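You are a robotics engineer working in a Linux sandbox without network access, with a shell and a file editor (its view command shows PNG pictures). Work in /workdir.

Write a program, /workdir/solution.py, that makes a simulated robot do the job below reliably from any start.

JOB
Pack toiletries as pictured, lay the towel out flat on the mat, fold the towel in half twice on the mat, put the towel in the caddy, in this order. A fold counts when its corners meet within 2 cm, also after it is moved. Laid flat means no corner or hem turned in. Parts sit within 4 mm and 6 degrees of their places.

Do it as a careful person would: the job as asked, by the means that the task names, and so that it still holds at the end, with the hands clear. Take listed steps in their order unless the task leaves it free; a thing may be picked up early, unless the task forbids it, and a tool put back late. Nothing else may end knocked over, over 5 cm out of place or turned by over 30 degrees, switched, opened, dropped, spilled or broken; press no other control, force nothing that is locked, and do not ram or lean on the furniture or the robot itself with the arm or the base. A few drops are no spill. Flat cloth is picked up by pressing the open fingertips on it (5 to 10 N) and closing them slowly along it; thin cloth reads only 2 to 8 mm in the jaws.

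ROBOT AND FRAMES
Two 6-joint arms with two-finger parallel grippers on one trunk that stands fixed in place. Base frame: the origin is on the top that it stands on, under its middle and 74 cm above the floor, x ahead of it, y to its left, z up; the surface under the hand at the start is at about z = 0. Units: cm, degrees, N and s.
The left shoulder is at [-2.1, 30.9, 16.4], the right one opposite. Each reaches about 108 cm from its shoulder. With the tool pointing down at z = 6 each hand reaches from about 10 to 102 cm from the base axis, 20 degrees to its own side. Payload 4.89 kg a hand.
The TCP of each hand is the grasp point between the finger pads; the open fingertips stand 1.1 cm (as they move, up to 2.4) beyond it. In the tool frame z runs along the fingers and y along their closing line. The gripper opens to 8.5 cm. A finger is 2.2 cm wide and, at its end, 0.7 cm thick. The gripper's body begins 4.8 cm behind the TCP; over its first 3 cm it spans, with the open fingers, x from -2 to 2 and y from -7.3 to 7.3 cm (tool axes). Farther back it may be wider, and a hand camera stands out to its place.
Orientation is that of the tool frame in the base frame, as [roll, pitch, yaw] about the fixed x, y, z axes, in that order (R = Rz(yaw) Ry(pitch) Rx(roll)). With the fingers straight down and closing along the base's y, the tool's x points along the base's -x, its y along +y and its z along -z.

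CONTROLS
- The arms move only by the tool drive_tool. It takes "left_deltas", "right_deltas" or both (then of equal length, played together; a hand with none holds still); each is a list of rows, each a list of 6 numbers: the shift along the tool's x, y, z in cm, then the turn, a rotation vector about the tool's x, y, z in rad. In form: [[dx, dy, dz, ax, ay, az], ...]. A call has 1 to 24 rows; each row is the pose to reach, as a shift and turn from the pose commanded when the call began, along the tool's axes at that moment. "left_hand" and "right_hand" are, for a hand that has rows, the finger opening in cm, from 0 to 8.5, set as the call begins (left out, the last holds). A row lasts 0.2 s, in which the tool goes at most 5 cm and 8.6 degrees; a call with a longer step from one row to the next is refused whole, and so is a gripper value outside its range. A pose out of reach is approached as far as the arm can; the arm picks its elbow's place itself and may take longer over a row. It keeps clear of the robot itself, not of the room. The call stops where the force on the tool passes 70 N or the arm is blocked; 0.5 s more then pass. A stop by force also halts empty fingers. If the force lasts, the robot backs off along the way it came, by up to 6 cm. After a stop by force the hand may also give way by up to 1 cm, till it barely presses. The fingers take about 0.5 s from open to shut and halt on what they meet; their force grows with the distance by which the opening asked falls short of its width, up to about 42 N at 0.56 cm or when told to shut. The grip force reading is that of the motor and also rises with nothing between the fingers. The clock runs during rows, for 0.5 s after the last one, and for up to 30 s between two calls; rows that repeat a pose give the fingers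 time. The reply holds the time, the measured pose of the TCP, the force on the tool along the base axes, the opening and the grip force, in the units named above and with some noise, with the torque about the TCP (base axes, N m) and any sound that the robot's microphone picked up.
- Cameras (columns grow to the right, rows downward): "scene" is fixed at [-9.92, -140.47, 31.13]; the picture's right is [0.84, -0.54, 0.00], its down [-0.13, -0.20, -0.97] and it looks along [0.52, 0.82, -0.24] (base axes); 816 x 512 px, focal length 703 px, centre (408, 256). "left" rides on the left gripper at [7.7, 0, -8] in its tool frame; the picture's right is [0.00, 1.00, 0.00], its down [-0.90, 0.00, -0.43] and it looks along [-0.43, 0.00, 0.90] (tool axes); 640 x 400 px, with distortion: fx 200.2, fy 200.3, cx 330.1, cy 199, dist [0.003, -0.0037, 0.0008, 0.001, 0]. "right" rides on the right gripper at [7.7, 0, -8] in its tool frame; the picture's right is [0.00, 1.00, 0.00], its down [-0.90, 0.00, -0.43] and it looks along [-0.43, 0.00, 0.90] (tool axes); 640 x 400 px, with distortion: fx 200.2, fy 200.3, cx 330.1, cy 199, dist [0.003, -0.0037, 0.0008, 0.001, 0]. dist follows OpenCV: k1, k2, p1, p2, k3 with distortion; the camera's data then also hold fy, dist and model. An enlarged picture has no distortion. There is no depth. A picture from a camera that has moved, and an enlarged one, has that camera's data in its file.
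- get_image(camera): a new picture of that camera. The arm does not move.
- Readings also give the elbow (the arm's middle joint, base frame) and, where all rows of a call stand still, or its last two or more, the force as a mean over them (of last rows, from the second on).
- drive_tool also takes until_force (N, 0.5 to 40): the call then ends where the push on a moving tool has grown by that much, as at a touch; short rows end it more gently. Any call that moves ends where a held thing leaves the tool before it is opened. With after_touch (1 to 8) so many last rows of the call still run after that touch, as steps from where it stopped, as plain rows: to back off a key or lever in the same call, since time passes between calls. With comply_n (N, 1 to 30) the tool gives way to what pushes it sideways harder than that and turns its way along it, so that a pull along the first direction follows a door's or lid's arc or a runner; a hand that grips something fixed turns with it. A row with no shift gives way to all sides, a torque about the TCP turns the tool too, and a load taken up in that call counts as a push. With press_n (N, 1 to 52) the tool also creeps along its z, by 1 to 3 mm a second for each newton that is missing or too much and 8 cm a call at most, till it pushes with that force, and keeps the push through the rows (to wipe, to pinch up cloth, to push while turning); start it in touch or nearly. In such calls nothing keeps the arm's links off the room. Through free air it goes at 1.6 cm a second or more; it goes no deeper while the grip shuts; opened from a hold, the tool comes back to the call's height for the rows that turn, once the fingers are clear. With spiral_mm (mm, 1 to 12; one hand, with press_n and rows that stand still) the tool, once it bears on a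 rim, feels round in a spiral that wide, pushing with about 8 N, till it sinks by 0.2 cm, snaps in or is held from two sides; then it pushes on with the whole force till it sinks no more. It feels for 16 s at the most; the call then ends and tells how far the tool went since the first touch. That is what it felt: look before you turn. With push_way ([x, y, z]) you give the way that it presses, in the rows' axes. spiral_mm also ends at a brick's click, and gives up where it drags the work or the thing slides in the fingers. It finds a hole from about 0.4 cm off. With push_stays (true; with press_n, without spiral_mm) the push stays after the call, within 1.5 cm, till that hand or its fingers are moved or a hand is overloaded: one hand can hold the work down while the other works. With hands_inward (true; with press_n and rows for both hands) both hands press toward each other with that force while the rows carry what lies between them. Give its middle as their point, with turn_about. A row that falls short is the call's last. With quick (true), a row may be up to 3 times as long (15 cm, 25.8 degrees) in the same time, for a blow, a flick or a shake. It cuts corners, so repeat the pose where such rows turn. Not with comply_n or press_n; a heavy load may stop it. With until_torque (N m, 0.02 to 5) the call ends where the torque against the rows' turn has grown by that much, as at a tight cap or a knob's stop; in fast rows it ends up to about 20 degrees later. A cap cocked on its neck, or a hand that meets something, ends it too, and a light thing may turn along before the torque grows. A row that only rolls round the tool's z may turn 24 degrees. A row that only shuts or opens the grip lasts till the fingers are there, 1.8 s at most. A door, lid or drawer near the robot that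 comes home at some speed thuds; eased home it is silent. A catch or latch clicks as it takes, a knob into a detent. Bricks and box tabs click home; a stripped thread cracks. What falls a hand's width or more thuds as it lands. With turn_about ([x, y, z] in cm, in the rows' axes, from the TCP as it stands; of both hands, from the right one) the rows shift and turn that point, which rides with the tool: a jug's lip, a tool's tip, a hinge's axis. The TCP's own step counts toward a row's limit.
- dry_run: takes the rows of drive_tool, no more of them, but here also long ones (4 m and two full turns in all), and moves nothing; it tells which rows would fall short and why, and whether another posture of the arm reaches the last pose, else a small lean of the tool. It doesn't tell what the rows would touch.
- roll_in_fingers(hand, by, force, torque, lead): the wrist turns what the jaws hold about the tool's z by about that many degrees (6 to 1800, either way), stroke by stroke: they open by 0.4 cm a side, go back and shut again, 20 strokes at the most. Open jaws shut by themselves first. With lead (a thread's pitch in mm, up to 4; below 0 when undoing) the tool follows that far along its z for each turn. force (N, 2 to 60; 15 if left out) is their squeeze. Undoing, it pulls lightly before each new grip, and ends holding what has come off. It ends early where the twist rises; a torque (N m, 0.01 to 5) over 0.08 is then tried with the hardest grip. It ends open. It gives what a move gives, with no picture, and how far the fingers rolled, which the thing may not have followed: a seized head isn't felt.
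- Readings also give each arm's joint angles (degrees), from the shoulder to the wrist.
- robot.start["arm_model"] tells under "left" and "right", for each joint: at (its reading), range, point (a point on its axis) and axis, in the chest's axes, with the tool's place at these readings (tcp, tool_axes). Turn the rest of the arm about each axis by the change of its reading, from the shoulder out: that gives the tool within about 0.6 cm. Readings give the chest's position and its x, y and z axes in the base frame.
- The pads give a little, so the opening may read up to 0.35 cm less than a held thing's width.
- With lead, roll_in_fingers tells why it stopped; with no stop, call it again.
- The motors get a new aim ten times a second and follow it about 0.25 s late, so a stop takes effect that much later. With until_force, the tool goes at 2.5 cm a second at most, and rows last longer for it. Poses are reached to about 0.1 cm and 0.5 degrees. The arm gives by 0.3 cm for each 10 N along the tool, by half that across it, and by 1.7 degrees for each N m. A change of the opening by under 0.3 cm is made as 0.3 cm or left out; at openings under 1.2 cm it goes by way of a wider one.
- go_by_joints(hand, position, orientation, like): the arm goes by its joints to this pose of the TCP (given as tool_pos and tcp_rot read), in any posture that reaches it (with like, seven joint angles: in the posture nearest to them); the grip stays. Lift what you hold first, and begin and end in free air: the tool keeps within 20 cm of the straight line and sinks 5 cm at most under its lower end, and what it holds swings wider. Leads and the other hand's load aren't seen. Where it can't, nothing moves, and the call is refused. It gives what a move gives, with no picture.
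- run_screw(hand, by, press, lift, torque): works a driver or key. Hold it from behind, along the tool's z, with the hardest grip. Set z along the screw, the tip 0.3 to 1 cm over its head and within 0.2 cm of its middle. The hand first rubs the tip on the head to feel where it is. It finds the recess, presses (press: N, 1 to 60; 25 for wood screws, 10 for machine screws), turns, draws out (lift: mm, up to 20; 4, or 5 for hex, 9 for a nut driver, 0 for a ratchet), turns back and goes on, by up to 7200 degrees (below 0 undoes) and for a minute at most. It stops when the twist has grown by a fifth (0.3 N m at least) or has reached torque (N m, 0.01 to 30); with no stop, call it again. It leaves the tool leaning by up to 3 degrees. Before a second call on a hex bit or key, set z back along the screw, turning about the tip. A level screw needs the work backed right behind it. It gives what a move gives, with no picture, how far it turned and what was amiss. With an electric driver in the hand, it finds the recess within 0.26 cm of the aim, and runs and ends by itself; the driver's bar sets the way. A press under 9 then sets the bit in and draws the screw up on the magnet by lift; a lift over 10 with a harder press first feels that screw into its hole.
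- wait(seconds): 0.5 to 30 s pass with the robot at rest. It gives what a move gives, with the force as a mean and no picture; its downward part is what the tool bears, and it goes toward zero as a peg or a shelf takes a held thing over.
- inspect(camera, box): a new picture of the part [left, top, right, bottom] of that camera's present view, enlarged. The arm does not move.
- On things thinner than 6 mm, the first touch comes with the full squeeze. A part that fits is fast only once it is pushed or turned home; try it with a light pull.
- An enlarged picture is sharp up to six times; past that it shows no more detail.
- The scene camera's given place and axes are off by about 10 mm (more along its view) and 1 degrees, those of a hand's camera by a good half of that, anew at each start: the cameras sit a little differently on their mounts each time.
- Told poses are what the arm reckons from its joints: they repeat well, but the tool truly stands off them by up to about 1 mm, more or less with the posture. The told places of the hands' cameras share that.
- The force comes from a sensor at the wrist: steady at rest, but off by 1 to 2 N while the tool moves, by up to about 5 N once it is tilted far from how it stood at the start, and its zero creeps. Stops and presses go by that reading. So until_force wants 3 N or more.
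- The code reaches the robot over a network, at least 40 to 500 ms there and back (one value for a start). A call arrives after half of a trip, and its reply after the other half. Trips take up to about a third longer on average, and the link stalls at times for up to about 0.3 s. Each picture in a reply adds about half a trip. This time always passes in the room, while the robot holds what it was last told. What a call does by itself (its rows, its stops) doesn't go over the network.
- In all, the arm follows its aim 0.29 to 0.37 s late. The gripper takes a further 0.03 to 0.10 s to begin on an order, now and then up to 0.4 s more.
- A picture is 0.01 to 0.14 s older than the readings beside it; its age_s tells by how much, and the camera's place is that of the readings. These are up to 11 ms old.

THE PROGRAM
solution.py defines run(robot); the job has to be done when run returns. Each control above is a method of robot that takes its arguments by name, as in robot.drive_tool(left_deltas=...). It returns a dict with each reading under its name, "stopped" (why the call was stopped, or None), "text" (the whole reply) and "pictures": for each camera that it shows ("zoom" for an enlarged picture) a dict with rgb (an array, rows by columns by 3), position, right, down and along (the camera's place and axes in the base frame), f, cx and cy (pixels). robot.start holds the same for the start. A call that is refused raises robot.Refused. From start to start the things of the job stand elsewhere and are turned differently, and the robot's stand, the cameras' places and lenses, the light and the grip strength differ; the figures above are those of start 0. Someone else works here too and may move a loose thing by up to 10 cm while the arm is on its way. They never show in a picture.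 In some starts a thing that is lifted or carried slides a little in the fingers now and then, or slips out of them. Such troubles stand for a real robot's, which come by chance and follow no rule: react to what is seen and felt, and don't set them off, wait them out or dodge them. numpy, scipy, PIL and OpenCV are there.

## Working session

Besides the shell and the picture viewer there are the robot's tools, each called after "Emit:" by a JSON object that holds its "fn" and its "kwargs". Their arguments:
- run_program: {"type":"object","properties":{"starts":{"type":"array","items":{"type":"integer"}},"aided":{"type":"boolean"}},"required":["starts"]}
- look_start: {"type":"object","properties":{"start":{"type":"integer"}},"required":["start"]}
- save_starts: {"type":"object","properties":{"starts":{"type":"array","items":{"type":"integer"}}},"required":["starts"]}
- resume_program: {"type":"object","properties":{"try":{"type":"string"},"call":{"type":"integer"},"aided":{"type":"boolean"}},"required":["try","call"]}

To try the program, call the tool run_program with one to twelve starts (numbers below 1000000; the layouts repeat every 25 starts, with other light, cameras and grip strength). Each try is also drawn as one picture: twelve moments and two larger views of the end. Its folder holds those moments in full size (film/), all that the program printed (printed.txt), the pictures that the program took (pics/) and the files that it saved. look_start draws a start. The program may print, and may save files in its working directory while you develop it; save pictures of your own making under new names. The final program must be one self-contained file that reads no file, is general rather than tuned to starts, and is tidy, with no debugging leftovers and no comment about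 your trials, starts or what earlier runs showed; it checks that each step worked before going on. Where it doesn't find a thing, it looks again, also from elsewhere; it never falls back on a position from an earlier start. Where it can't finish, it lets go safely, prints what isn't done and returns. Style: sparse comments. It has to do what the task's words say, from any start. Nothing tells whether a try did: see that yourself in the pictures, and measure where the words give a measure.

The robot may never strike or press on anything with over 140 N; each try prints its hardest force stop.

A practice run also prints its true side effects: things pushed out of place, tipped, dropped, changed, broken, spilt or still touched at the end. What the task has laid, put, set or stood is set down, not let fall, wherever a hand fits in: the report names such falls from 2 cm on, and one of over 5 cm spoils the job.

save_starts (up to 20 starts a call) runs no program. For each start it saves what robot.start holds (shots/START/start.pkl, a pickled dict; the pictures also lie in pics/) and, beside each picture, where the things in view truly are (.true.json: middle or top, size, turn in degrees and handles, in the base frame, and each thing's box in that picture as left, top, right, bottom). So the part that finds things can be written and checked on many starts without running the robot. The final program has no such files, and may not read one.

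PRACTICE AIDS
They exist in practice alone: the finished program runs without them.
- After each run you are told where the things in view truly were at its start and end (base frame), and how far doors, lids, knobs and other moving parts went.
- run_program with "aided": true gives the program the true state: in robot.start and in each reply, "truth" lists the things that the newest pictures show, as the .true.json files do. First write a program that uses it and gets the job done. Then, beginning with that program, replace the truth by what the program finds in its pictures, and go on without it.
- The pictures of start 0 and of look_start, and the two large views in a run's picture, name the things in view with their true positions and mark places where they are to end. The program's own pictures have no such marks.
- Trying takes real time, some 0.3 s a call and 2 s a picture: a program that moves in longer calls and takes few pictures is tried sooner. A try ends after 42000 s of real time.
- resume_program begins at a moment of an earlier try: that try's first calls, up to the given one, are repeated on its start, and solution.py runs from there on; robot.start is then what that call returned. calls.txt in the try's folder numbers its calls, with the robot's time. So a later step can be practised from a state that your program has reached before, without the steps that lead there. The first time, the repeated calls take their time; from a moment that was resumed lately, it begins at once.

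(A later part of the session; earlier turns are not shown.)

```bash
cd /workdir && cat src/c_pack.py
```

```text
# ---------------------------------------------------------------- packing

def upper_frame(part, pose, widest=7.5):
    """A frame in the part's middle, z along its most upright axis and y across a width that the
    jaws can take, and the part's size along that frame's axes."""
    up = np.argmax(abs(pose[2, :3]))
    across = next(axis for axis in (1, 0, 2) if axis != up and part.size[axis] < widest)
    y, z = pose[:3, across], pose[:3, up] * np.sign(pose[2, up])
    middle = pose @ frame(z=part.size[2] / 2)
    middle[:3, :3] = np.transpose([np.cross(y, z), y, z])
    return nearest_turn(middle, -45), part.size[[3 - up - across, across, up]]


def is_hollow(view, part, pose):
    """Tells an open side, with its shaded inner walls, from a plain top."""
    middle, size = upper_frame(part, pose)
    steps = np.linspace(-1, 1, 24) * (0.32 if part is CAP else 0.43)
    grid = np.stack(np.meshgrid(steps, steps, [0.5]), -1)[:, :, 0] * size
    shade = view.sample(view.log[..., 1], apply(middle, grid))
    note("hollow", part.name, 100 * np.percentile(abs(shade - cv2.GaussianBlur(shade, (0, 0), 2)), 60))
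    return np.percentile(abs(shade - cv2.GaussianBlur(shade, (0, 0), 2)), 60) > 0.025


def by_label(views, pose):
    """The bottle's pose, turned so that its label is on its -y side."""
    side, view = max(((apply(inv(pose), spot(view.camera))[1], view) for view in views), key=lambda s: abs(s[0]))
    face = [(x, 1.4 * np.sign(side), z) for x in (-1, 0, 1) for z in (3.2, 4, 4.8)]
    labelled = view.sample(view.mask(PURPLE), apply(pose, face)).mean() < 0.5
    return pose if labelled == (side < 0) else pose @ frame(yaw=180)


def posture(part, sightings, rough):
    """The pose that explains the sightings best: upright, else leaning or lying."""
    def misfit(pose):
        return np.mean([s.misfit(pose) + 3 * max(0, 0.9 - s.agreement(pose)) for s in sightings])

    upright = min((fit(sightings, rough @ frame(z=0.4, yaw=yaw), UPRIGHT) for yaw in (0, 90)), key=misfit)
    note("upright", part.name, upright, misfit(upright))
    if misfit(upright) < 0.8:
        return upright
    guesses = [rough @ frame(0, 0, 2, yaw, *lean) @ frame(z=-part.size[2] / 2)
               for yaw in (0, 90, 180, 270) for lean in ((0, 0), (35, 0), (0, 35), (90, 0), (0, 90))]
    other = min((fit(sightings, guess, ANYHOW) for guess in guesses), key=misfit)
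    note("other", other, tilt(other), misfit(other))
    if misfit(other) > 0.75 * misfit(upright) or abs(wrap(tilt(other), 180)) < {BOTTLE: 15, CAP: 45}.get(part, 4):
        return upright
    if part is CAP:
        half = frame(z=part.size[2] / 2)
        return frame(*spot(other @ half), bearing(other[:, 2]), 90) @ inv(half)
    return other


class Packer:
    """Puts the five parts into the caddy with one hand, in the leaflet's order."""

    LOOK_HEIGHT = 14.5
    CARRY_HEIGHT = 4.6

    def __init__(self, arm):
        self.arm = arm
        self.caddy = None
        self.poses = {}
        self.handled = set()
        self.near_misses = 0
        self.bottle_play = np.zeros(3)

    def run(self):
        self.find_caddy()
        for part in PARTS:
            for _ in range(20):
                try:
                    self.pack(part)
                    break
                except Setback:
                    note("SETBACK", where())
                    self.back_off()
            else:
                raise Unfinished(f"the {part.name} would not go into its place")

    def pack(self, part):
        """A slipped part may lie anyhow; just by its seat it is slid in, or lifted out if that fails twice."""
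        if part in self.handled and self.is_seated(part, 0.9 if part is CAP else 0.3):
            if not part.clicks or self.press_home(part):
                return
        sightings = self.find(part)
        pose = self.poses[part]
        by_seat = part in (DISH, SOAP, LID) and apart(pose, self.seat(part)) < 4
        self.near_misses = self.near_misses + 1 if by_seat else 0
        if self.near_misses % 3 and tilt(pose) < 30:
            self.slide(part, self.seat(part))
            raise Setback
        if by_seat or tilt(pose) > 1 or self.is_cramped(part):
            self.resettle(part)
            raise Setback
        self.place(part, self.pick(part, sightings))
        expect(self.is_seated(part))

    def check(self):
        """The lid and the cap, on top of the rest, show whether all is still in place."""
        for part in (LID, CAP):
            if not self.is_seated(part):
                raise Unfinished(f"the {part.name} has left its place")

    def back_off(self):
        if self.arm.is_holding():
            self.arm.put_down()
        self.arm.rise(max(1, self.LOOK_HEIGHT - self.arm.pose[2, 3]), step=2)

    def seat(self, part):
        seat = self.caddy @ frame(*part.seat, -90)
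        return shifted(seat, *self.bottle_play) if part is CAP else seat

    # finding

    def find_caddy(self):
        """Finds the caddy, calibrates the hand's camera on it and notes where the parts stand."""
        arm = self.arm
        for y in (-45, -80, -15) * 2:
            arm.travel(tool(34, y, 40), 38)
            for guess, sighting in arm.look().candidates(CADDY):
                guess = fit([sighting], guess, ON_LEVEL)
                if sighting.agreement(guess) < 0.7:
                    continue
                x, y, _ = spot(guess)
                views = []
                for pose in (tool(39, y + 12, 24), tool(40, y + 10, 22, -160), tool(x + 11, y, 14.5, -90)):
                    arm.travel(pose, 22)
                    views.append(arm.look(apply(pose, (8, 0, 20))))
                    guess = fit([views[-1].sighting(CADDY, guess)], guess, ON_LEVEL)
                found, gap = calibrate(arm, views, {CADDY: guess})
                note("calibrated", gap, found[CADDY])
                if gap < 0.6:
                    self.caddy = min((found[CADDY], found[CADDY] @ frame(yaw=180)), key=lambda pose: views[0].sample(
                        views[0].log[..., 2], apply(pose, [BOTTLE.seat]))[0])
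                    for view in views[:2]:
                        self.notice(view, PARTS)
                    return
                arm.mount = np.eye(4)
        raise Unfinished("the caddy was not found")

    def follow_caddy(self, view, least=0.0):
        """Tells how far the caddy has moved; a picture of a part of it can't tell less than the least."""
        pose = self.caddy
        for _ in range(2):
            seen = view.sighting(CADDY, pose)
            pose = fit([seen], pose, ON_LEVEL)
        if seen.agreement(pose) < seen.agreement(self.caddy) - 0.03:
            note("TAG [stray caddy fit]")
            return 0
        moved = norm(apply(pose, DISH.seat) - apply(self.caddy, DISH.seat))
        if moved > least:
            self.caddy = pose
        return moved

    def notice(self, view, parts):
        """Keeps the places of those parts that the picture shows standing upright."""
        for part in parts:
            for rough, sighting in view.candidates(part):
                pose = max((fit([sighting], rough @ frame(z=0.4, yaw=yaw), ON_LEVEL) for yaw in (0, 90)),
                           key=sighting.agreement)
                if sighting.agreement(pose) > 0.75 and self.may_be(part, view, pose):
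                    self.poses[part] = pose

    def may_be(self, part, view, pose):
        """The dish and its lid have one colour and size; once handled, either may have turned over."""
        if part.colour is not GREEN:
            return True
        if part not in self.handled:
            return is_hollow(view, part, pose) == (part is DISH)
        twin = self.poses.get(LID if part is DISH else DISH)
        return twin is None or norm((twin - pose)[:2, 3]) > 1.2 or is_hollow(view, part, pose) == (part is DISH)

    def look_down_on(self, point, aside=(0, 2)):
        x, y = np.clip(point[0] + aside[0], 31, 50), point[1] + aside[1] - CAMERA_OFFSET
        self.arm.travel(tool(x, y, self.LOOK_HEIGHT, -90))
        return self.arm.look(point)

    def whereabouts(self, part):
        """Where the part was last seen, then where its colour shows from elsewhere."""
        if part in self.poses:
            yield self.poses[part]
        y = self.caddy[1, 3]
        for lookout in (tool(38, y + 6, 26, -90), tool(40, y + 18, 28), tool(39, y, 30), tool(39, y + 38, 30),
                        tool(34, y + 14, 30, -150)):
            self.arm.travel(lookout, opening=8.5)
            view = self.arm.look(apply(lookout, (8, 0, 20)))
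            self.follow_caddy(view)
            yield from (rough for rough, _ in view.candidates(part))

    def find(self, part):
        """Measures the part's pose from two sides and returns the sightings."""
        for place in self.whereabouts(part):
            above = self.look_down_on(spot(place))
            for rough, first in sorted(above.candidates(part), key=lambda found: apart(found[0], place)):
                agreement, pose, second = self.second_look(part, rough, first)
                if agreement < 0.6 or not self.may_be(part, above, pose):
                    continue
                if part is BOTTLE:
                    pose = by_label([above, second.view], pose)
                elif abs(tilt(pose) - 90) > 40:
                    right_side_up = part is SOAP or is_hollow(above, part, pose) == (part is DISH)
                    pose = pose if right_side_up == (tilt(pose) < 90) else pose @ frame(z=part.size[2], roll=180)
                if PARTS.index(part) < PARTS.index(BOTTLE):
                    self.notice(second.view, [BOTTLE])
                self.poses[part] = pose
                return [first, second]
        raise Unfinished(f"the {part.name} was not found")

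    def second_look(self, part, rough, first):
        """Agreement, pose and sighting from one side; a fallen part may stand out only from the other."""
        best, side = (0, None, None), -7 if rough[0, 3] > 38 else 7
        for x in (side, -side):
            view = self.look_down_on(spot(rough), (x, 9))
            for _, second in sorted(view.candidates(part), key=lambda found: apart(found[0], rough))[:1]:
                pose = posture(part, [first, second], rough)
                agreement = min(first.agreement(pose), second.agreement(pose))
                note("agree", agreement)
                if agreement > best[0]:
                    best = agreement, pose, second
            if best[0] > (0.85 if part in self.handled else 0.6):
                break
        return best

    def is_seated(self, part, slack=0.4):
        view = self.look_down_on(spot(self.seat(part)))
        self.follow_caddy(view)
        seat = self.seat(part)
        seen = view.sighting(part, seat)
        pose = fit([seen], seat, ON_LEVEL)
        note("seated", part.name, spot(pose) - spot(seat), turn_between(seat, pose), seen.agreement(pose), seen.misfit(pose), self.caddy)
        if part is BOTTLE:
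            self.bottle_play = spot(pose) - spot(seat)
        if part.colour is GREEN and is_hollow(view, part, pose) != (part is DISH):
            return False
        return apart(pose, seat) < slack and seen.agreement(pose) > 0.8 and \
            (part is CAP or norm(turn_between(seat, pose)) < 5)

    # handling

    def grasp(self, part):
        pose = nearest_turn(self.poses[part], -45)
        x, y, z = spot(pose)
        tips = tool(x, y, z + part.grip_height, -90 if part is CAP else heading(pose))
        return self.arm.within_reach(tips) @ frame(z=-tip_reach(part.grip_width))

    def is_cramped(self, part):
        """The dish's low rim gives no hold to a leaning hand; by the bottle the cap can't be taken squarely."""
        if part is CAP:
            return self.is_by_bottle(self.poses[part])
        return part is DISH and tilt(self.grasp(part) @ DOWN) > 2 and not self.is_in_bay(self.poses[part])

    def is_by_bottle(self, pose):
        return norm((self.seat(CAP) - pose)[:2, 3]) < 8

    def round_grip(self, middle, size):
        """The frame to take the cap in and its size there; by the bottle the hand is edge-on and leans away."""
        x, y, z = spot(self.seat(CAP)) - spot(middle)
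        lying = size[2] > CAP.size[2]
        yaw = heading(middle) if lying else -90
        if z < 2 or not self.is_by_bottle(middle):
            return frame(*spot(middle), yaw), size
        quarters = round((bearing((x, y)) - yaw) / 90)
        yaw = yaw + 90 * quarters if lying else bearing((x, y))
        return nearest_turn(frame(*spot(middle), yaw, -15), -45), size[[1, 0, 2]] if quarters % 2 else size

    def pick(self, part, sightings):
        """Takes hold of an upright part after a last close look; returns its pose in the tool frame."""
        arm = self.arm
        rise = part.size[2] - part.grip_height + 1.5
        hover = shifted(self.grasp(part), z=rise)
        arm.travel(at_height(hover, self.LOOK_HEIGHT), opening=part.grip_width + 1.6)
        expect(arm.move(hover, until_force=8))
        sightings = [*sightings, arm.look(spot(self.poses[part])).sighting(part, self.poses[part])]
        pose = fit(sightings, self.poses[part], UPRIGHT)
        note("close", pose, np.array([(s.misfit(pose), s.agreement(pose)) for s in sightings]))
        expect(apart(pose, self.poses[part]) < 0.5 and sightings[-1].agreement(pose) > 0.6)
        self.poses[part] = pose
        grasp = self.grasp(part)
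        self.grip(part, part.grip_width, shifted(grasp, z=rise - 0.7), grasp)
        x, _, z = apply(inv(arm.pose), spot(pose))
        squared = nearest_turn(frame(*apply(arm.pose, (x, 0, z)), heading(arm.pose)),
                               heading(pose if part is BOTTLE else arm.pose))
        return inv(arm.pose) @ squared

    def grip(self, part, width, hover, grasp):
        arm, across = self.arm, grasp[:2, 1]
        self.handled.add(part)
        tips = grasp @ frame(z=tip_reach(width))
        for side in (-1, 1):
            if self.is_wall_between(tips, tips @ frame(0, side * (width / 2 + 1.2))):
                self.make_room(part, -side * across)
        if not arm.move(hover, grasp, until_force=6) and apart(arm.pose, grasp) > 0.5:
            arm.stay(4, press_n=6)
            moment = arm.reading("moment")
            self.make_room(part, across * np.sign(across @ (moment[1], -moment[0])))
        if not arm.stay(2, opening=width - 0.7) or abs(arm.opening - width) > 0.5:
            arm.stay(opening=min(8.5, width + 2.5))
            raise Setback

    def make_room(self, part, away):
        """One finger finds no room: slides the part away from that side by its top, for another attempt."""
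        note("blocked", away)
        self.arm.rise(4, step=1)
        middle, size = upper_frame(part, self.poses[part])
        if self.is_in_bay(middle):
            away = unit((self.caddy - middle)[:2, 3])
        if size[2] < 5:
            self.slide(part, shifted(middle, *2.5 * away))
        raise Setback

    def slide(self, part, goal):
        """Takes the part's middle to the goal under fingertips that press on its top."""
        arm = self.arm
        middle, size = upper_frame(part, self.poses[part])
        opening = max(0, size[0] - 4.5)
        top = nearest_turn(tool(*apply(middle, (0, 0, size[2] / 2)), heading(middle) + 90), -45)
        top = arm.within_reach(top) @ frame(z=-tip_reach(opening))
        note("slide", middle, tilt(middle), goal)
        arm.travel(at_height(top, self.LOOK_HEIGHT), opening=opening)
        expect(arm.move(shifted(top, z=2), until_force=6))
        arm.move(shifted(top, z=-2), step=0.4, until_force=4)
        way, turn = (goal - middle)[:2, 3], wrap(heading(goal) - heading(middle), 180)
        arm.move(turned(shifted(arm.pose, *way + 0.3 * unit(way)), (0, 0, turn)), step=0.3, press_n=3)

    def carry(self, part, held, goal, height):
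        """Carries the part low over the table, on the robot's side of the standing bottle."""
        arm = self.arm
        start = arm.pose @ held
        stops = [at_height(pose, max(height, start[2, 3] + 1.5)) for pose in (start, goal)]
        if BOTTLE in self.poses and BOTTLE not in self.handled and not self.is_in_bay(start):
            lane = self.poses[BOTTLE][0, 3] - 9.5
            stops[1:1] = [shifted(pose, x=min(0, lane - pose[0, 3])) for pose in stops]
        stops.append(at_height(goal, max(height, goal[2, 3])))
        stops[1:] = map(arm.within_reach, stops[1:])
        arrived = arm.move(*(pose @ inv(held) for pose in stops), step=1.6)
        self.poses[part] = at_height(arm.pose @ held, 0.4)
        expect(arrived)

    def is_in_bay(self, pose):
        x, y, _ = apply(inv(self.caddy), spot(pose))
        return -17 < x < 7.5 and abs(y) < 9

    def is_wall_between(self, tips, finger):
        x = apply(inv(self.caddy), spot(tips))[0]
        return x < 7.5 and finger[2, 3] < CADDY.size[2] and self.is_in_bay(tips) != self.is_in_bay(finger)

    def resettle(self, part):
        """Lays a leaning or lying part in the empty towel bay; from there, turns it up by a quarter."""
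        arm, pose = self.arm, self.poses[part]
        in_dish = part is SOAP and apart(pose, self.seat(part)) < 4.5
        middle, size = upper_frame(part, pose, 5 if in_dish else 7.5)
        goal = self.caddy @ frame(0.5, 3, 0.4 + size[2] / 2, -90)
        lean, height = 0, size[2] / 2 + (2 if self.is_in_bay(middle) and tilt(middle) < 8 else self.CARRY_HEIGHT)
        if part is CAP:
            middle, size = self.round_grip(middle, size)
        elif tilt(middle) < 12:
            middle = frame(*spot(middle), heading(middle))
        if part is BOTTLE and middle[:3, 0] @ pose[:3, 2] < -0.7:
            goal = goal @ frame(3, yaw=150)
        elif tilt(pose) > 60 and apart(middle, goal) < 2 and norm(turn_between(middle, goal)) < 20:
            goal = self.caddy @ frame(0.5, -5, 0.4 + size[0] / 2, -90, -90)
            lean, height = 52, norm(size[::2]) / 2 + 1.5
        half = size[2] / 2
        depth = min(half - 1.3, 2) if lean else min(half - 0.6, 2.4 - half, 0.2 if in_dish else 2)
        grasp = middle @ DOWN @ frame(0.3 * bool(lean), 0, depth, pitch=lean)
        grasp = (grasp if lean else arm.within_reach(grasp, arm.HAND_LENGTH)) @ frame(z=-tip_reach(size[1]))
        note("resettle", part.name, middle, size, lean, goal)
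        arm.travel(at_height(grasp, self.LOOK_HEIGHT), opening=min(8.5, size[1] + 2))
        self.grip(part, size[1], shifted(grasp, z=3), grasp)
        self.carry(part, inv(arm.pose) @ middle, goal, height)
        arm.put_down()
        arm.move(arm.pose @ frame(z=-5), step=1)

    def place(self, part, held):
        arm, clicks = self.arm, self.arm.rig.clicks
        above = max(self.CARRY_HEIGHT, part.seat[2] + 2.2) - part.seat[2]
        for _ in range(4):
            self.carry(part, held, self.caddy @ frame(2.7, 2, self.CARRY_HEIGHT, -90), self.CARRY_HEIGHT)
            view = arm.look()
            if self.follow_caddy(view, least=0.5) < 1:
                break
        goal = self.seat(part) @ inv(self.slid(view, part, held))
        note("slid", spot(self.slid(view, part, held)) - spot(held), self.caddy)
        expect(arm.move(at_height(arm.pose, goal[2, 3] + above), shifted(goal, z=above), step=1.6))
        around = [shifted(goal, *apply(frame(yaw=yaw), (0.2, 0, 0))) for yaw in (90, 270, 30, 210, 150, 330)]
        if not any(self.sink(part, held, aim) for aim in (goal, *around)):
            expect(arm.rise(1.5, step=0.5))
            expect(arm.move(arm.within_reach(shifted(self.poses[part], z=above)) @ inv(held), step=1.6))
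            raise Setback
        self.poses[part] = self.seat(part)
        arm.stay(opening=part.grip_width + 0.8)
        arm.rise(part.size[2] - part.grip_height + 2.5, step=2)
        if part.clicks and arm.rig.clicks == clicks:
            expect(self.press_home(part))

    def sink(self, part, held, goal):
        """Lowers the held part and presses on it; if it doesn't go in, lifts it off again."""
        arm, clicks = self.arm, self.arm.rig.clicks
        arm.move(at_height(goal, arm.pose[2, 3]), shifted(goal, z=-0.3), step=0.3, until_force=5)
        for _ in range(2):
            expect(arm.reading("grip_force") > 8)
            arm.stay(6, press_n=12)
            note("press", spot(arm.pose) - spot(goal))
            if arm.rig.clicks > clicks or arm.pose[2, 3] < goal[2, 3] + 0.3 or \
                    (arm.pose @ self.slid(arm.look(), part, held))[2, 3] < part.seat[2] + 0.25:
                return True
        expect(arm.rise(1.2, step=0.5))
        return False

    def slid(self, view, part, held):
        """The part's pose in the tool frame, as far as it has slid down between the fingers."""
        pose = self.arm.pose @ held
        sunk = pose[2, 3] - fit([view.sighting(part, pose)], pose, SLID_DOWN)[2, 3]
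        return held @ frame(z=-sunk) if sunk > 0.25 else held

    def press_home(self, part):
        """Presses on a lid or cap with the shut fingers; tells whether it has clicked or sits low enough."""
        arm, clicks = self.arm, self.arm.rig.clicks
        top = self.seat(part) @ frame(z=part.size[2] + tip_reach(0)) @ DOWN
        arm.stay(opening=0)
        arm.travel(shifted(top, z=1.8), 0)
        arm.move(shifted(top, z=-0.5), step=0.3, until_force=5)
        note("top", spot(arm.pose) - spot(top))
        on_top = abs(arm.pose[2, 3] - top[2, 3] - 0.2) < 0.5
        for force in (20, 35, 52, 52):
            if on_top and arm.rig.clicks == clicks:
                arm.stay(4, press_n=force)
                note("push", spot(arm.pose) - spot(top))
        home = on_top and (arm.rig.clicks > clicks or arm.pose[2, 3] < top[2, 3] + 0.15)
        arm.rise(4, step=2)
        return home
```

```bash
cd /workdir && cat src/b_vision.py
```

```text
# ---------------------------------------------------------------- things and how they are seen

@dataclass(frozen=True)
class Colour:
    """A sector of the plane of log(R/G) and log(B/G), and the channel mix that shows its edges."""
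    hue: float
    spread: float
    least: float
    mix: tuple


BLUE = Colour(146, 17, 0.28, (-1, 0, 1))
GREEN = Colour(-146, 22, 0.17, (-0.6, 1, -0.4))
PINK = Colour(24, 22, 0.1, (0.55, -1, 0.45))
PURPLE = Colour(76, 30, 0.25, (0.5, -1, 0.5))
YELLOW = Colour(-82, 14, 0.5, (0.3, 0.7, -1))
TEAL = Colour(174, 11, 0.45, (-1, 1, 0))
WOOD = Colour(-58, 16, 0.19, (1, 0, -1))
GREY = Colour(115, 40, 0.0, (-1, 0, 1))
OVEREXPOSED = np.log(252)


@dataclass(eq=False)
class Thing:
    """A rigid thing as convex pieces; its origin is under its middle, x along its length."""
    name: str
    colour: Colour
    shape: list

    @property
    def size(self):
        return np.vstack(self.shape).max(0) * (2, 2, 1)


@dataclass(eq=False)
class Part(Thing):
    """The fingertips take it grip_height above its foot; its seat is given in the caddy's frame."""
    grip_width: float
    grip_height: float
    seat: tuple
    clicks: bool = False


CADDY = Thing("caddy", BLUE, [np.vstack([block(35, 19, 3.1, 3.1, 1.2), block(34.7, 18.7, 0.3, 0.3, 1.2)])])
MAT = Thing("mat", GREY, [block(40, 55, 0.2, 0.2, 1.5)])
DISH = Part("soap dish", GREEN, [block(8.6, 5.8, 0.75, 1.05), block(7.8, 5, 0.3, 1.65, 0.5)],
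            5.2, 1.25, (12.72, 3.85, 0.4))
SOAP = Part("soap", PINK, [block(6.95, 4.15, 0.1, 2.4, 0.74, 0.74)], 4.2, 1.4, (12.72, 3.85, 0.8))
LID = Part("dish lid", GREEN, [block(8.62, 5.82, 0.1, 1.95)], 5.9, 0.85, (12.72, 3.85, 1.55), clicks=True)
BOTTLE = Part("shampoo", PURPLE, [block(4.34, 2.73, 0, 8.1, 0.57, 0.57), block(1.6, 1.6, 8, 9.1, 0.8)],
              2.8, 6.2, (12.7, -5.74, 0.4))
CAP = Part("shampoo cap", YELLOW, [block(2.54, 2.54, 0, 1.58, 1.27)], 2.6, 0.4, (12.7, -5.74, 8.8), clicks=True)
PARTS = (DISH, SOAP, LID, BOTTLE, CAP)
LEAFLET_X = 55.0

# How far a fit may stray from its guess: shifts and turns along the thing's own axes.
ON_LEVEL = (5, 5, 0, 0, 0, 30)
UPRIGHT = (5, 5, 1, 0, 0, 30)
ANYHOW = (2, 2, 2, 15, 15, 30)
SLID_DOWN = (0.02, 0.05, 1, 0, 0, 0)


def opened(mask, size):
    """The mask without its parts that are thinner than this."""
    return cv2.morphologyEx(mask, cv2.MORPH_OPEN, np.ones((size, size)))


def colour_cast(log):
    """The tint that a camera gives to the white things in its picture."""
    tint = log - log[..., 1:2]
    pale = (norm(tint, axis=2) < 0.25) & (log.max(2) < OVEREXPOSED)
    return np.median(tint[pale & (log[..., 1] > np.percentile(log[pale, 1], 97) - 0.3)], axis=0)


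class View:
    """One picture of a hand's camera."""

    def __init__(self, arm, picture):
        self.arm, self.rgb = arm, picture["rgb"].astype(np.float32)
        self.focal, self.centre = picture["f"], np.array([picture["cx"], picture["cy"]]) - 0.5
        self.told = frame(*picture["position"])
        self.told[:3, :3] = np.transpose([picture["right"], picture["down"], picture["along"]])
        self.log = np.log(cv2.GaussianBlur(self.rgb, (0, 0), 0.8) + 6)
        if arm.cast is None:
            arm.cast = colour_cast(self.log)
        self.log -= np.where(self.log > OVEREXPOSED, np.minimum(arm.cast, 0), arm.cast)
        red, blue = self.log[..., 0] - self.log[..., 1], self.log[..., 2] - self.log[..., 1]
        self.hue, self.saturation = np.degrees(np.arctan2(blue, red)), np.hypot(red, blue)
        self.neutral = (self.saturation < 0.3) & (red - blue < 0.19)
        self.hand = self.silhouette(hand_shape(arm.opening), arm.pose)
        self.masks = {}

    @property
    def camera(self):
        return self.told @ self.arm.mount

    def project(self, points):
        points = apply(inv(self.camera), points)
        return self.centre + self.focal * points[..., :2] / np.maximum(points[..., 2:], 0.5)

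    def ground(self, pixels, z):
        """Where the rays through these pixels meet the level z."""
        camera = self.camera
        rays = (np.asarray(pixels) - self.centre) / self.focal @ camera[:3, :2].T + camera[:3, 2]
        return spot(camera) + rays * (z - camera[2, 3]) / np.minimum(rays[..., 2:], -0.05)

    def sample(self, image, points):
        pixels = self.project(points)
        return map_coordinates(image, [pixels[..., 1], pixels[..., 0]], order=1, mode="nearest")

    def silhouette(self, shape, pose):
        mask = np.zeros(self.hue.shape, np.uint8)
        for piece in shape:
            pixels = self.project(apply(pose, piece)).round().astype(np.int32)
            cv2.fillPoly(mask, [cv2.convexHull(pixels)], 1)
        return mask

    def mask(self, colour):
        if colour not in self.masks:
            mask = (abs(wrap(self.hue - colour.hue)) < colour.spread) & (self.saturation > colour.least)
            if colour is GREY:
                table = np.median(np.append(self.log[self.mask(WOOD) > 0, 0], 5))
                mask = self.neutral & (self.log[..., 0] < table - 0.35)
            mask &= (self.log.max(2) > 3.7) & (self.hand == 0)
            self.masks[colour] = opened(mask.astype(np.uint8), 3)
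        return self.masks[colour]

    def covering(self, thing):
        """Where other things may be in front of this one."""
        if thing is MAT:
            return opened(1 - (self.mask(GREY) | self.mask(WOOD)), 9)
        return np.max([self.mask(colour) for colour in {GREEN, PURPLE, YELLOW, TEAL} - {thing.colour}], 0)

    def blobs(self, colour):
        """Contour and area of each patch of a colour; the bottle's is closed over its label."""
        mask = self.mask(colour)
        if colour is PURPLE:
            _, labels = cv2.connectedComponents(mask)
            before_leaflet = self.ground(np.argwhere(mask)[:, ::-1], 0)[:, 0] < LEAFLET_X
            mask = mask & np.isin(labels, labels[mask > 0][before_leaflet])
            mask = cv2.morphologyEx(mask, cv2.MORPH_CLOSE, np.ones((35, 35)))
        contours, _ = cv2.findContours(mask, cv2.RETR_EXTERNAL, cv2.CHAIN_APPROX_NONE)
        return [(contour[:, 0], cv2.drawContours(np.zeros_like(self.hand), [contour], 0, 1, -1))
                for contour in contours if len(contour) > 20]

    def sighting(self, thing, pose):
        """What the picture shows of a thing that stands about at this pose."""
        expected = self.silhouette(thing.shape, pose)
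        return Sighting(self, thing, [(contour, area) for contour, area in self.blobs(thing.colour)
                                      if (area & expected).sum() > 0.25 * area.sum()])

    def candidates(self, thing):
        """A rough pose and a sighting for each patch on the table that has the thing's colour and size."""
        found = []
        for blob in self.blobs(thing.colour):
            points = self.ground(blob[0], min(thing.size[2], 3))[:, :2].astype(np.float32)
            (x, y), sides, yaw = cv2.minAreaRect(points)
            if 5 < x < LEAFLET_X and 0.4 * thing.size.min() < min(sides) and \
                    0.5 * thing.size[0] < max(sides) < 1.3 * norm(thing.size) + thing.size[2]:
                found.append((frame(x, y, 0, yaw + 90 * np.argmax(sides)), Sighting(self, thing, [blob])))
        return found


class Sighting:
    """The area and the free outline of one thing in one picture."""

    def __init__(self, view, thing, blobs):
        self.view, self.thing = view, thing
        self.area = sum((area for _, area in blobs), np.zeros_like(view.hand))
        self.hidden = view.hand | view.covering(thing)
        doubtful = cv2.dilate(self.hidden, np.ones((13, 13)), borderValue=1) | (1 - view.mask(thing.colour))
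        channel = cv2.GaussianBlur(view.rgb @ np.float32(thing.colour.mix), (0, 0), 1)
        outline = [sharpened(contour, channel)[doubtful[contour[:, 1], contour[:, 0]] == 0]
                   for contour, _ in blobs]
        outline = np.vstack([np.zeros((0, 2)), *outline])
        self.outline = outline[::1 + len(outline) // 200]

    def gaps(self, pose):
        """Distances in pixels from the outline seen to that of the thing at this pose."""
        hulls = [ConvexHull(self.view.project(apply(pose, piece))).equations for piece in self.thing.shape]
        return np.min([(self.outline @ hull[:, :2].T + hull[:, 2]).max(1) for hull in hulls], 0)

    def misfit(self, pose):
        return np.mean([*np.minimum(abs(self.gaps(pose)), 5), 5])

    def agreement(self, pose):
        expected, shown = self.view.silhouette(self.thing.shape, pose), self.hidden == 0
        return (expected & self.area)[shown].sum() / ((expected | self.area)[shown].sum() + 10)


def sharpened(contour, channel):
    """Moves each point of a contour across it to where the channel falls most steeply."""
    points = gaussian_filter1d(contour.astype(float), 1, axis=0, mode="wrap")
    outward = unit(gaussian_filter1d(points, 2.5, axis=0, order=1, mode="wrap")[:, ::-1] * (-1, 1))
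    steps = np.arange(-4, 4.1, 0.25)
    probes = points[:, None] + steps[:, None] * outward[:, None]
    profiles = map_coordinates(channel, [probes[..., 1], probes[..., 0]], order=1, mode="nearest")
    fall = -gaussian_filter1d(profiles, 2, axis=1, order=1, mode="nearest")
    weights = np.maximum(fall - 0.6 * fall.max(1, keepdims=True), 0) + 1e-9
    return points + outward * (weights @ steps / weights.sum(1))[:, None]


def solve(gaps, freedom):
    """The values, each within about its freedom, that close the gaps; stray gaps count little."""
    spread = np.diag(freedom)[np.flatnonzero(freedom)]
    shares = np.zeros(len(spread))
    for scale in (16, 8, 8, 4, 4, 2, 2, 1, 0.6, 0.6):
        now = gaps(shares @ spread)
        slopes = np.array([(gaps(shares @ spread + 1e-3 * step) - now) / 1e-3 for step in spread])
        weighted = slopes / (4 + 4 * (now / scale) ** 2)
        change = np.linalg.solve(weighted @ slopes.T + np.eye(len(spread)), weighted @ now + shares)
        shares -= change / max(1, abs(change).max())
    return shares @ spread


def fit(sightings, guess, freedom):
    def gaps(values):
        return np.concatenate([sighting.gaps(guess @ offset(values)) for sighting in sightings])

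    return guess @ offset(solve(gaps, freedom))


def calibrate(arm, views, poses):
    """Finds how the camera sits on the hand from several views of the same things.

    Returns the things' poses and the gap, in pixels, that is left in the worst view.
    """
    sightings = [view.sighting(thing, pose) for view in views for thing, pose in poses.items()]
    sightings = [s for s in sightings if len(s.outline) > 20]
    found = {}

    def gaps(values):
        arm.mount = offset(values)
        for k, thing in enumerate(poses, 1):
            found[thing] = poses[thing] @ offset(values[6 * k:])
        return np.concatenate([[0], *(s.gaps(found[s.thing]) for s in sightings)])

    gaps(solve(gaps, (0.7,) * 6 + ON_LEVEL * len(poses)))
    left = [[abs(s.gaps(found[s.thing])) for s in sightings if s.view is view] for view in views]
    return found, max(np.median(np.concatenate(each or [[np.inf]])) for each in left)
```

```bash
cd /workdir && cat src/a_core.py src/e_run.py src/z_dev.py; python3 - <<'EOF'
import cv2, glob, numpy as np
fs=sorted(glob.glob('runs/157_start814/pics/*_zoom.png'))
fs=[f for f in fs if int(f.split('/')[-1][:3])>=95][:12]
ims=[]
for f in fs:
    im=cv2.resize(cv2.imread(f),(533,333)); cv2.putText(im,f.split('/')[-1][:3],(5,25),0,0.8,(0,0,255),2); ims.append(im)
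cv2.imwrite('tmp/m.jpg',np.vstack([np.hstack(ims[i:i+3]) for i in range(0,12,3)]))
EOF
```

```text
"""Packs the toiletries, lays the towel on the mat, folds it twice and puts it in the caddy.

Lengths are in cm and angles in degrees. A pose is a 4 x 4 matrix in the base frame.
"""
from dataclasses import dataclass

import cv2
import numpy as np
from numpy.linalg import inv, norm
from scipy.ndimage import gaussian_filter1d, map_coordinates
from scipy.spatial import ConvexHull
from scipy.spatial.transform import Rotation


class Unfinished(Exception):
    """A step of the job can't be brought to its end."""


class Setback(Exception):
    """One attempt at a step went wrong; the step may be tried again."""


def expect(condition):
    if not condition:
        raise Setback


# ---------------------------------------------------------------- geometry

DOWN = np.diag([-1.0, 1.0, -1.0, 1.0])
CAMERA_OFFSET = 7.7


def frame(x=0.0, y=0.0, z=0.0, yaw=0.0, pitch=0.0, roll=0.0):
    pose = np.eye(4)
    pose[:3, :3] = Rotation.from_euler("xyz", [roll, pitch, yaw], degrees=True).as_matrix()
    pose[:3, 3] = x, y, z
    return pose


def tool(x, y, z, yaw=0.0):
    """Fingers down; at yaw 0 they close along y and the camera is on the robot's side."""
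    return frame(x, y, z, yaw) @ DOWN


def spot(pose):
    return pose[:3, 3].copy()


def bearing(vector):
    return np.degrees(np.arctan2(vector[1], vector[0]))


def heading(pose):
    return wrap(bearing(pose[:, 1]) - 90)


def wrap(angle, period=360):
    return (angle + period / 2) % period - period / 2


def unit(vector):
    return np.asarray(vector) / (norm(vector, axis=-1, keepdims=True) + 1e-12)


def shifted(pose, x=0.0, y=0.0, z=0.0):
    return frame(x, y, z) @ pose


def at_height(pose, z):
    return shifted(pose, z=z - pose[2, 3])


def turned(pose, turn):
    """The pose turned in its place by a rotation vector in base axes."""
    pose = pose.copy()
    pose[:3, :3] = Rotation.from_rotvec(turn, degrees=True).as_matrix() @ pose[:3, :3]
    return pose


def offset(values):
    return turned(frame(*values[:3]), values[3:6])


def turn_between(a, b):
    return Rotation.from_matrix(b[:3, :3] @ a[:3, :3].T).as_rotvec(degrees=True)


def nearest_turn(pose, yaw):
    """Of a pose and its half turn, the one that heads nearer to this yaw."""
    return pose if abs(wrap(heading(pose) - yaw)) <= 90 else pose @ frame(yaw=180)


def tilt(pose):
    return np.degrees(np.arccos(np.clip(pose[2, 2], -1, 1)))


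def apart(a, b):
    return norm(spot(a) - spot(b))


def apply(pose, points):
    return np.asarray(points) @ pose[:3, :3].T + pose[:3, 3]


def line(a, b, step=4.0):
    """Poses from a to b; a wide turn goes the way round that doesn't wind up the wrist."""
    shift, turn = spot(b) - spot(a), turn_between(a, b)
    if abs(turn[2]) > 90 and abs(heading(a) + turn[2]) > 180:
        turn -= 360 * unit(turn)
    rows = int(max(norm(shift) / step, norm(turn) / 7.5)) + 1
    return [turned(shifted(a, *shift * k), turn * k) for k in np.arange(1, rows + 1) / rows]


def block(length, width, bottom, top, corner=0.0, edge=0.0):
    """Points that span a box with rounded upright corners and rounded level edges."""
    points = []
    for lean in np.radians([0, 30, 60, 90] if edge else [0]):
        radius, inset = corner - edge * (1 - np.cos(lean)), edge * (1 - np.sin(lean))
        for angle in np.radians(np.arange(0, 91, 15) if corner else [0]):
            x = length / 2 - corner + radius * np.cos(angle)
            y = width / 2 - corner + radius * np.sin(angle)
            points += [(i * x, j * y, z) for i in (-1, 1) for j in (-1, 1)
                       for z in (bottom + inset, top - inset)]
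    return np.array(points)


def tip_reach(opening):
    """How far the fingertips stand beyond the TCP."""
    return 2.4 - 0.018 * opening ** 2


def hand_shape(opening):
    """Convex pieces of the gripper in the tool frame."""
    tip, inner = tip_reach(opening), opening / 2
    pad = [(x, y, z) for x in (-1.1, 1.1)
           for y, z in ((inner, tip), (inner + 0.7, tip), (inner, tip - 3.8), (inner + 2, tip - 3.8))]
    link = [(x, y, z) for x in (-1.9, 1.9)
            for y, z in ((inner + 0.3, tip - 3.8), (inner + 3, tip - 4.5), (inner + 3, -7.5), (0, -7))]
    palm = block(7.5, 7.5, -15, -6.5, 3.7)
    return [np.array(piece) * (1, side, 1) for piece in (pad, link) for side in (-1, 1)] + [
        np.vstack([palm, block(4, 6, -5, -4.8)])]


# ---------------------------------------------------------------- motion

class Rig:
    """The robot, its two arms and their latest readings."""

    def __init__(self, robot):
        self.robot = robot
        self.readings = dict(robot.start)
        self.left, self.right = Arm(self, "left", 1), Arm(self, "right", -1)
        self.clicks = 0

    def drive(self, paths, opening=None, **options):
        """Plays each arm's list of poses, all together; tells whether they ran to their end."""
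        rows = max(map(len, paths.values()))
        paths = {arm: [arm.pose] + path + path[-1:] * (rows - len(path)) for arm, path in paths.items()}
        for first in range(0, rows, 24):
            call = dict(options)
            for arm, path in paths.items():
                steps = inv(path[first]) @ np.array(path[first + 1:first + 25])
                turns = Rotation.from_matrix(steps[:, :3, :3]).as_rotvec()
                call[f"{arm.name}_deltas"] = np.hstack([steps[:, :3, 3], turns]).round(5).tolist()
                if opening is not None and first == 0:
                    call[f"{arm.name}_hand"] = float(opening)
            self.readings = self.robot.drive_tool(**call)
            self.clicks += "snap" in str(self.readings.get("heard"))
            if self.readings["stopped"] or "out of reach" in self.readings["text"]:
                return False
        return True


class Arm:
    NEAREST = 26.0
    HAND_LENGTH = 26.0

    def __init__(self, rig, name, side):
        self.rig, self.name, self.side = rig, name, side
        self.foot = np.array([6.0, 42.0 * side])
        self.mount, self.cast = np.eye(4), None

    def reading(self, key):
        return self.rig.readings[f"{self.name}_{key}"]

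    @property
    def pose(self):
        return frame(*self.reading("tool_pos"), *self.reading("tcp_rot")[::-1])

    @property
    def opening(self):
        return self.reading("opening")

    def path(self, *poses, step=4.0):
        ends = [self.pose, *poses]
        return [pose for a, b in zip(ends, poses) for pose in line(a, b, step)]

    def move(self, *poses, step=4.0, **options):
        return self.rig.drive({self: self.path(*poses, poses[-1], step=step)}, **options)

    def stay(self, rows=1, **options):
        return self.rig.drive({self: [self.pose] * rows}, **options)

    def rise(self, by, **options):
        """Backs off upward. After a press the aim lies deeper than the hand, so this comes first."""
        return self.move(shifted(self.pose, z=by), **options)

    def route(self, goal, height):
        """A path up to a free height, around the arm's own foot and down to the goal."""
        start = self.pose
        ends = [at_height(pose, max(height, pose[2, 3])) for pose in (start, goal)]
        keep = min(29, *(norm(pose[:2, 3] - self.foot) for pose in ends))
        middle = []
        for pose in line(*ends, 3.8):
            outward = pose[:2, 3] - self.foot
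            middle.append(shifted(pose, *unit(outward) * max(0, keep - norm(outward))))
        return self.path(ends[0], *middle, goal, step=4.6) + [goal]

    def travel(self, goal, height=14.5, **options):
        for level in (height, height + 6):
            if self.rig.drive({self: self.route(goal, level)}, **options):
                return
            if "force" in str(self.rig.readings["stopped"]):
                break
        raise Unfinished(f"the {self.name} arm was stopped on its way")

    def is_holding(self):
        return self.opening > 0.25 and self.reading("grip_force") > 8

    def put_down(self):
        self.move(at_height(self.pose, 0), step=0.4, until_force=4)
        self.stay(opening=min(8.5, self.opening + 1.6))

    def within_reach(self, pose, wrist=0.0):
        """Close to its own foot the arm gets down only with the wrist leaning outward."""
        outward = apply(pose, (0, 0, -wrist))[:2] - self.foot
        lean = np.clip(3 * (self.NEAREST - norm(outward)), 0, 30)
        return turned(pose, lean * unit([-outward[1], outward[0], 0]))

    def look(self, at=None):
        """A picture of the hand's camera: its whole view, or the part around a point."""
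        box = [0, 0, 640, 400]
        if at is not None:
            x, y, z = apply(inv(self.pose @ frame(CAMERA_OFFSET, 0, -8, pitch=-25.6)), at)
            left = int(np.clip(110 + 200 * y / z, 0, 200))
            top = int(np.clip(62 - 200 * x / z, 0, 125))
            box = [left, top, left + 440, top + 275]
        return View(self, self.rig.robot.inspect(camera=self.name, box=box)["pictures"]["zoom"])


# ---------------------------------------------------------------- the job

def withdraw(arm):
    """Sets down what the hand may still hold and takes the hand clear."""
    if arm.is_holding():
        arm.put_down()
    arm.rise(max(1, 28 - arm.pose[2, 3]), step=2)


def run(robot):
    rig = Rig(robot)
    packer = Packer(rig.right)
    to_do = "packing the toiletries; laying out, folding and stowing the towel"
    try:
        rig.drive({arm: arm.path(tool(*arm.pose[:2, 3], 38)) for arm in (rig.left, rig.right)})
        rig.left.travel(tool(36, 55, 40))
        packer.run()
        note("STAGE packed")
        to_do = "laying out, folding and stowing the towel"
        Folder(rig, packer).run()
        to_do = "packing the toiletries"
        packer.check()
    except (Unfinished, robot.Refused) as reason:
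        note("UNFINISHED", reason)
        print(f"Not done: {to_do} ({reason}).")
    for arm in (rig.right, rig.left):
        withdraw(arm)


# ================================================================ dev harness
import pickle, sys, traceback
np.set_printoptions(precision=2, suppress=True, linewidth=250)
_log = open('log.txt', 'w')
def _fmt(a):
    if isinstance(a, np.ndarray) and a.shape == (4, 4): return f'{np.r_[spot(a), heading(a)]}'
    if isinstance(a, (float, np.floating)): return f'{a:.2f}'
    return str(a).replace('\n', '')
def note(*a): print('  #', *map(_fmt, a), file=_log, flush=True)
def where(): return [f'{f.name}:{f.line[:50]}' for f in traceback.extract_tb(sys.exc_info()[2]) if f.name != 'expect'][-1]
_WATCH = ('caddy', 'soap dish', 'pink soap', 'soap dish lid', 'travel shampoo', 'shampoo cap', 'towel', 'white toiletry tray', 'caddy leaflet', 'mosquito trap', 'emergency lantern', 'charging chart')
class _Spy:
    def __init__(s, robot): s._r = robot; s.start = robot.start; s.Refused = robot.Refused; s.n = 0; s.T = {}; s.truth = robot.start.get('truth'); s.all = {}
    def __getattr__(s, name):
        f = getattr(s._r, name)
        def call(**kw):
            rep = f(**kw); s.n += 1; s.last = rep
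            who = [fr.name for fr in traceback.extract_stack()[:-1] if fr.name not in ('drive', 'move', 'stay', 'travel', '_look', 'look', '<listcomp>', '<dictcomp>')][-1]
            if name == 'drive_tool':
                for h in ('left', 'right'):
                    if h + '_deltas' in kw:
                        o = {k: round(v, 1) for k, v in kw.items() if isinstance(v, (int, float))}
                        snd = [l for l in rep['text'].split('\n') if not l.startswith(('left_', 'right_', 'time_s', 'chest', 'stopped in', 'left joints', 'right joints', 'truth', 'head pan', 'stops so far'))]
                        print(f"{s.n} {who} {h[0]} t={rep['time_s']} p={rep[h+'_tool_pos']} r={rep[h+'_tcp_rot']} F={rep[h+'_contact_force']} o={rep[h+'_opening']} g={rep[h+'_grip_force']} {o or ''} {'STOP ' + rep['stopped'].replace('the force on the tool changed by as much as was asked; the', 'touch' + ' ' * 200)[11:150].strip() if rep['stopped'] else ''} {snd or ''}", file=_log, flush=True)
            if rep.get('truth'):
                s.truth = rep['truth']
                for t in s.truth:
                    if t['name'] in _WATCH and 'centre' in t:
                        s.all[t['name']] = t
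                        v = np.r_[t['centre'], t['yaw'] / 10, t['tilt'] / 10] if 'yaw' in t else np.r_[np.ravel(t['own_corners']), t['top_z']] / 3
                        if t['name'] not in s.T or abs(v - s.T[t['name']]).max() > .05:
                            s.T[t['name']] = v
                            print('      =', t['name'], *((t['centre'], t['yaw'], t['tilt']) if 'yaw' in t else (t['own_corners'], t['top_z'], t['lies_open'])), file=_log, flush=True)
            s.who = who
            return rep
        return call
_plain_look = Arm.look
def _look(self, *a, **k):
    v = _plain_look(self, *a, **k); s = self.rig.robot
    name = f'w{s.n:03d}_{s.who}_{self.name[0]}'
    print(name, file=_log, flush=True)
    pickle.dump(dict(pic=s.last['pictures']['zoom'], truth=list(s.all.values()), mount=self.mount, st={k: x for k, x in self.rig.readings.items() if k not in ('pictures', 'truth')}), open(name + '.pkl', 'wb'))
    return v
Arm.look = _look
_plain_run = run
def run(robot):
    global SPY
    SPY = _Spy(robot)
    try: (globals().get('dev_run') or _plain_run)(SPY)
    except Exception:
        print(traceback.format_exc(), file=_log, flush=True); raise
def REL(tag, F):
    if 'towel' not in SPY.all: return ''
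    c = np.array(SPY.all['towel']['own_corners']); e = apply(inv(F), c)
    print('  # REL', tag, ''.join('(%.1f %.1f)' % tuple(v) for v in (e - e[1])[[0, 2, 3], :2]), '=%.1f' % max(norm((a - b)[:2]) for a in c for b in c), 'c1', e[1].round(1), 'z0', c[0, 2], 'top', SPY.all['towel']['top_z'], file=_log, flush=True); return ''
_fails = [0]
def FAIL(): _fails[0] -= 1; return _fails[0] >= 0
def CAPFIT(packer, held):
    v = View(packer.arm, SPY.last['pictures']['zoom']); pose = packer.arm.pose @ held
    f = fit([v.sighting(CAP, pose)], pose, ON_LEVEL)
    return np.r_[spot(pose), spot(f) - spot(pose)]
```

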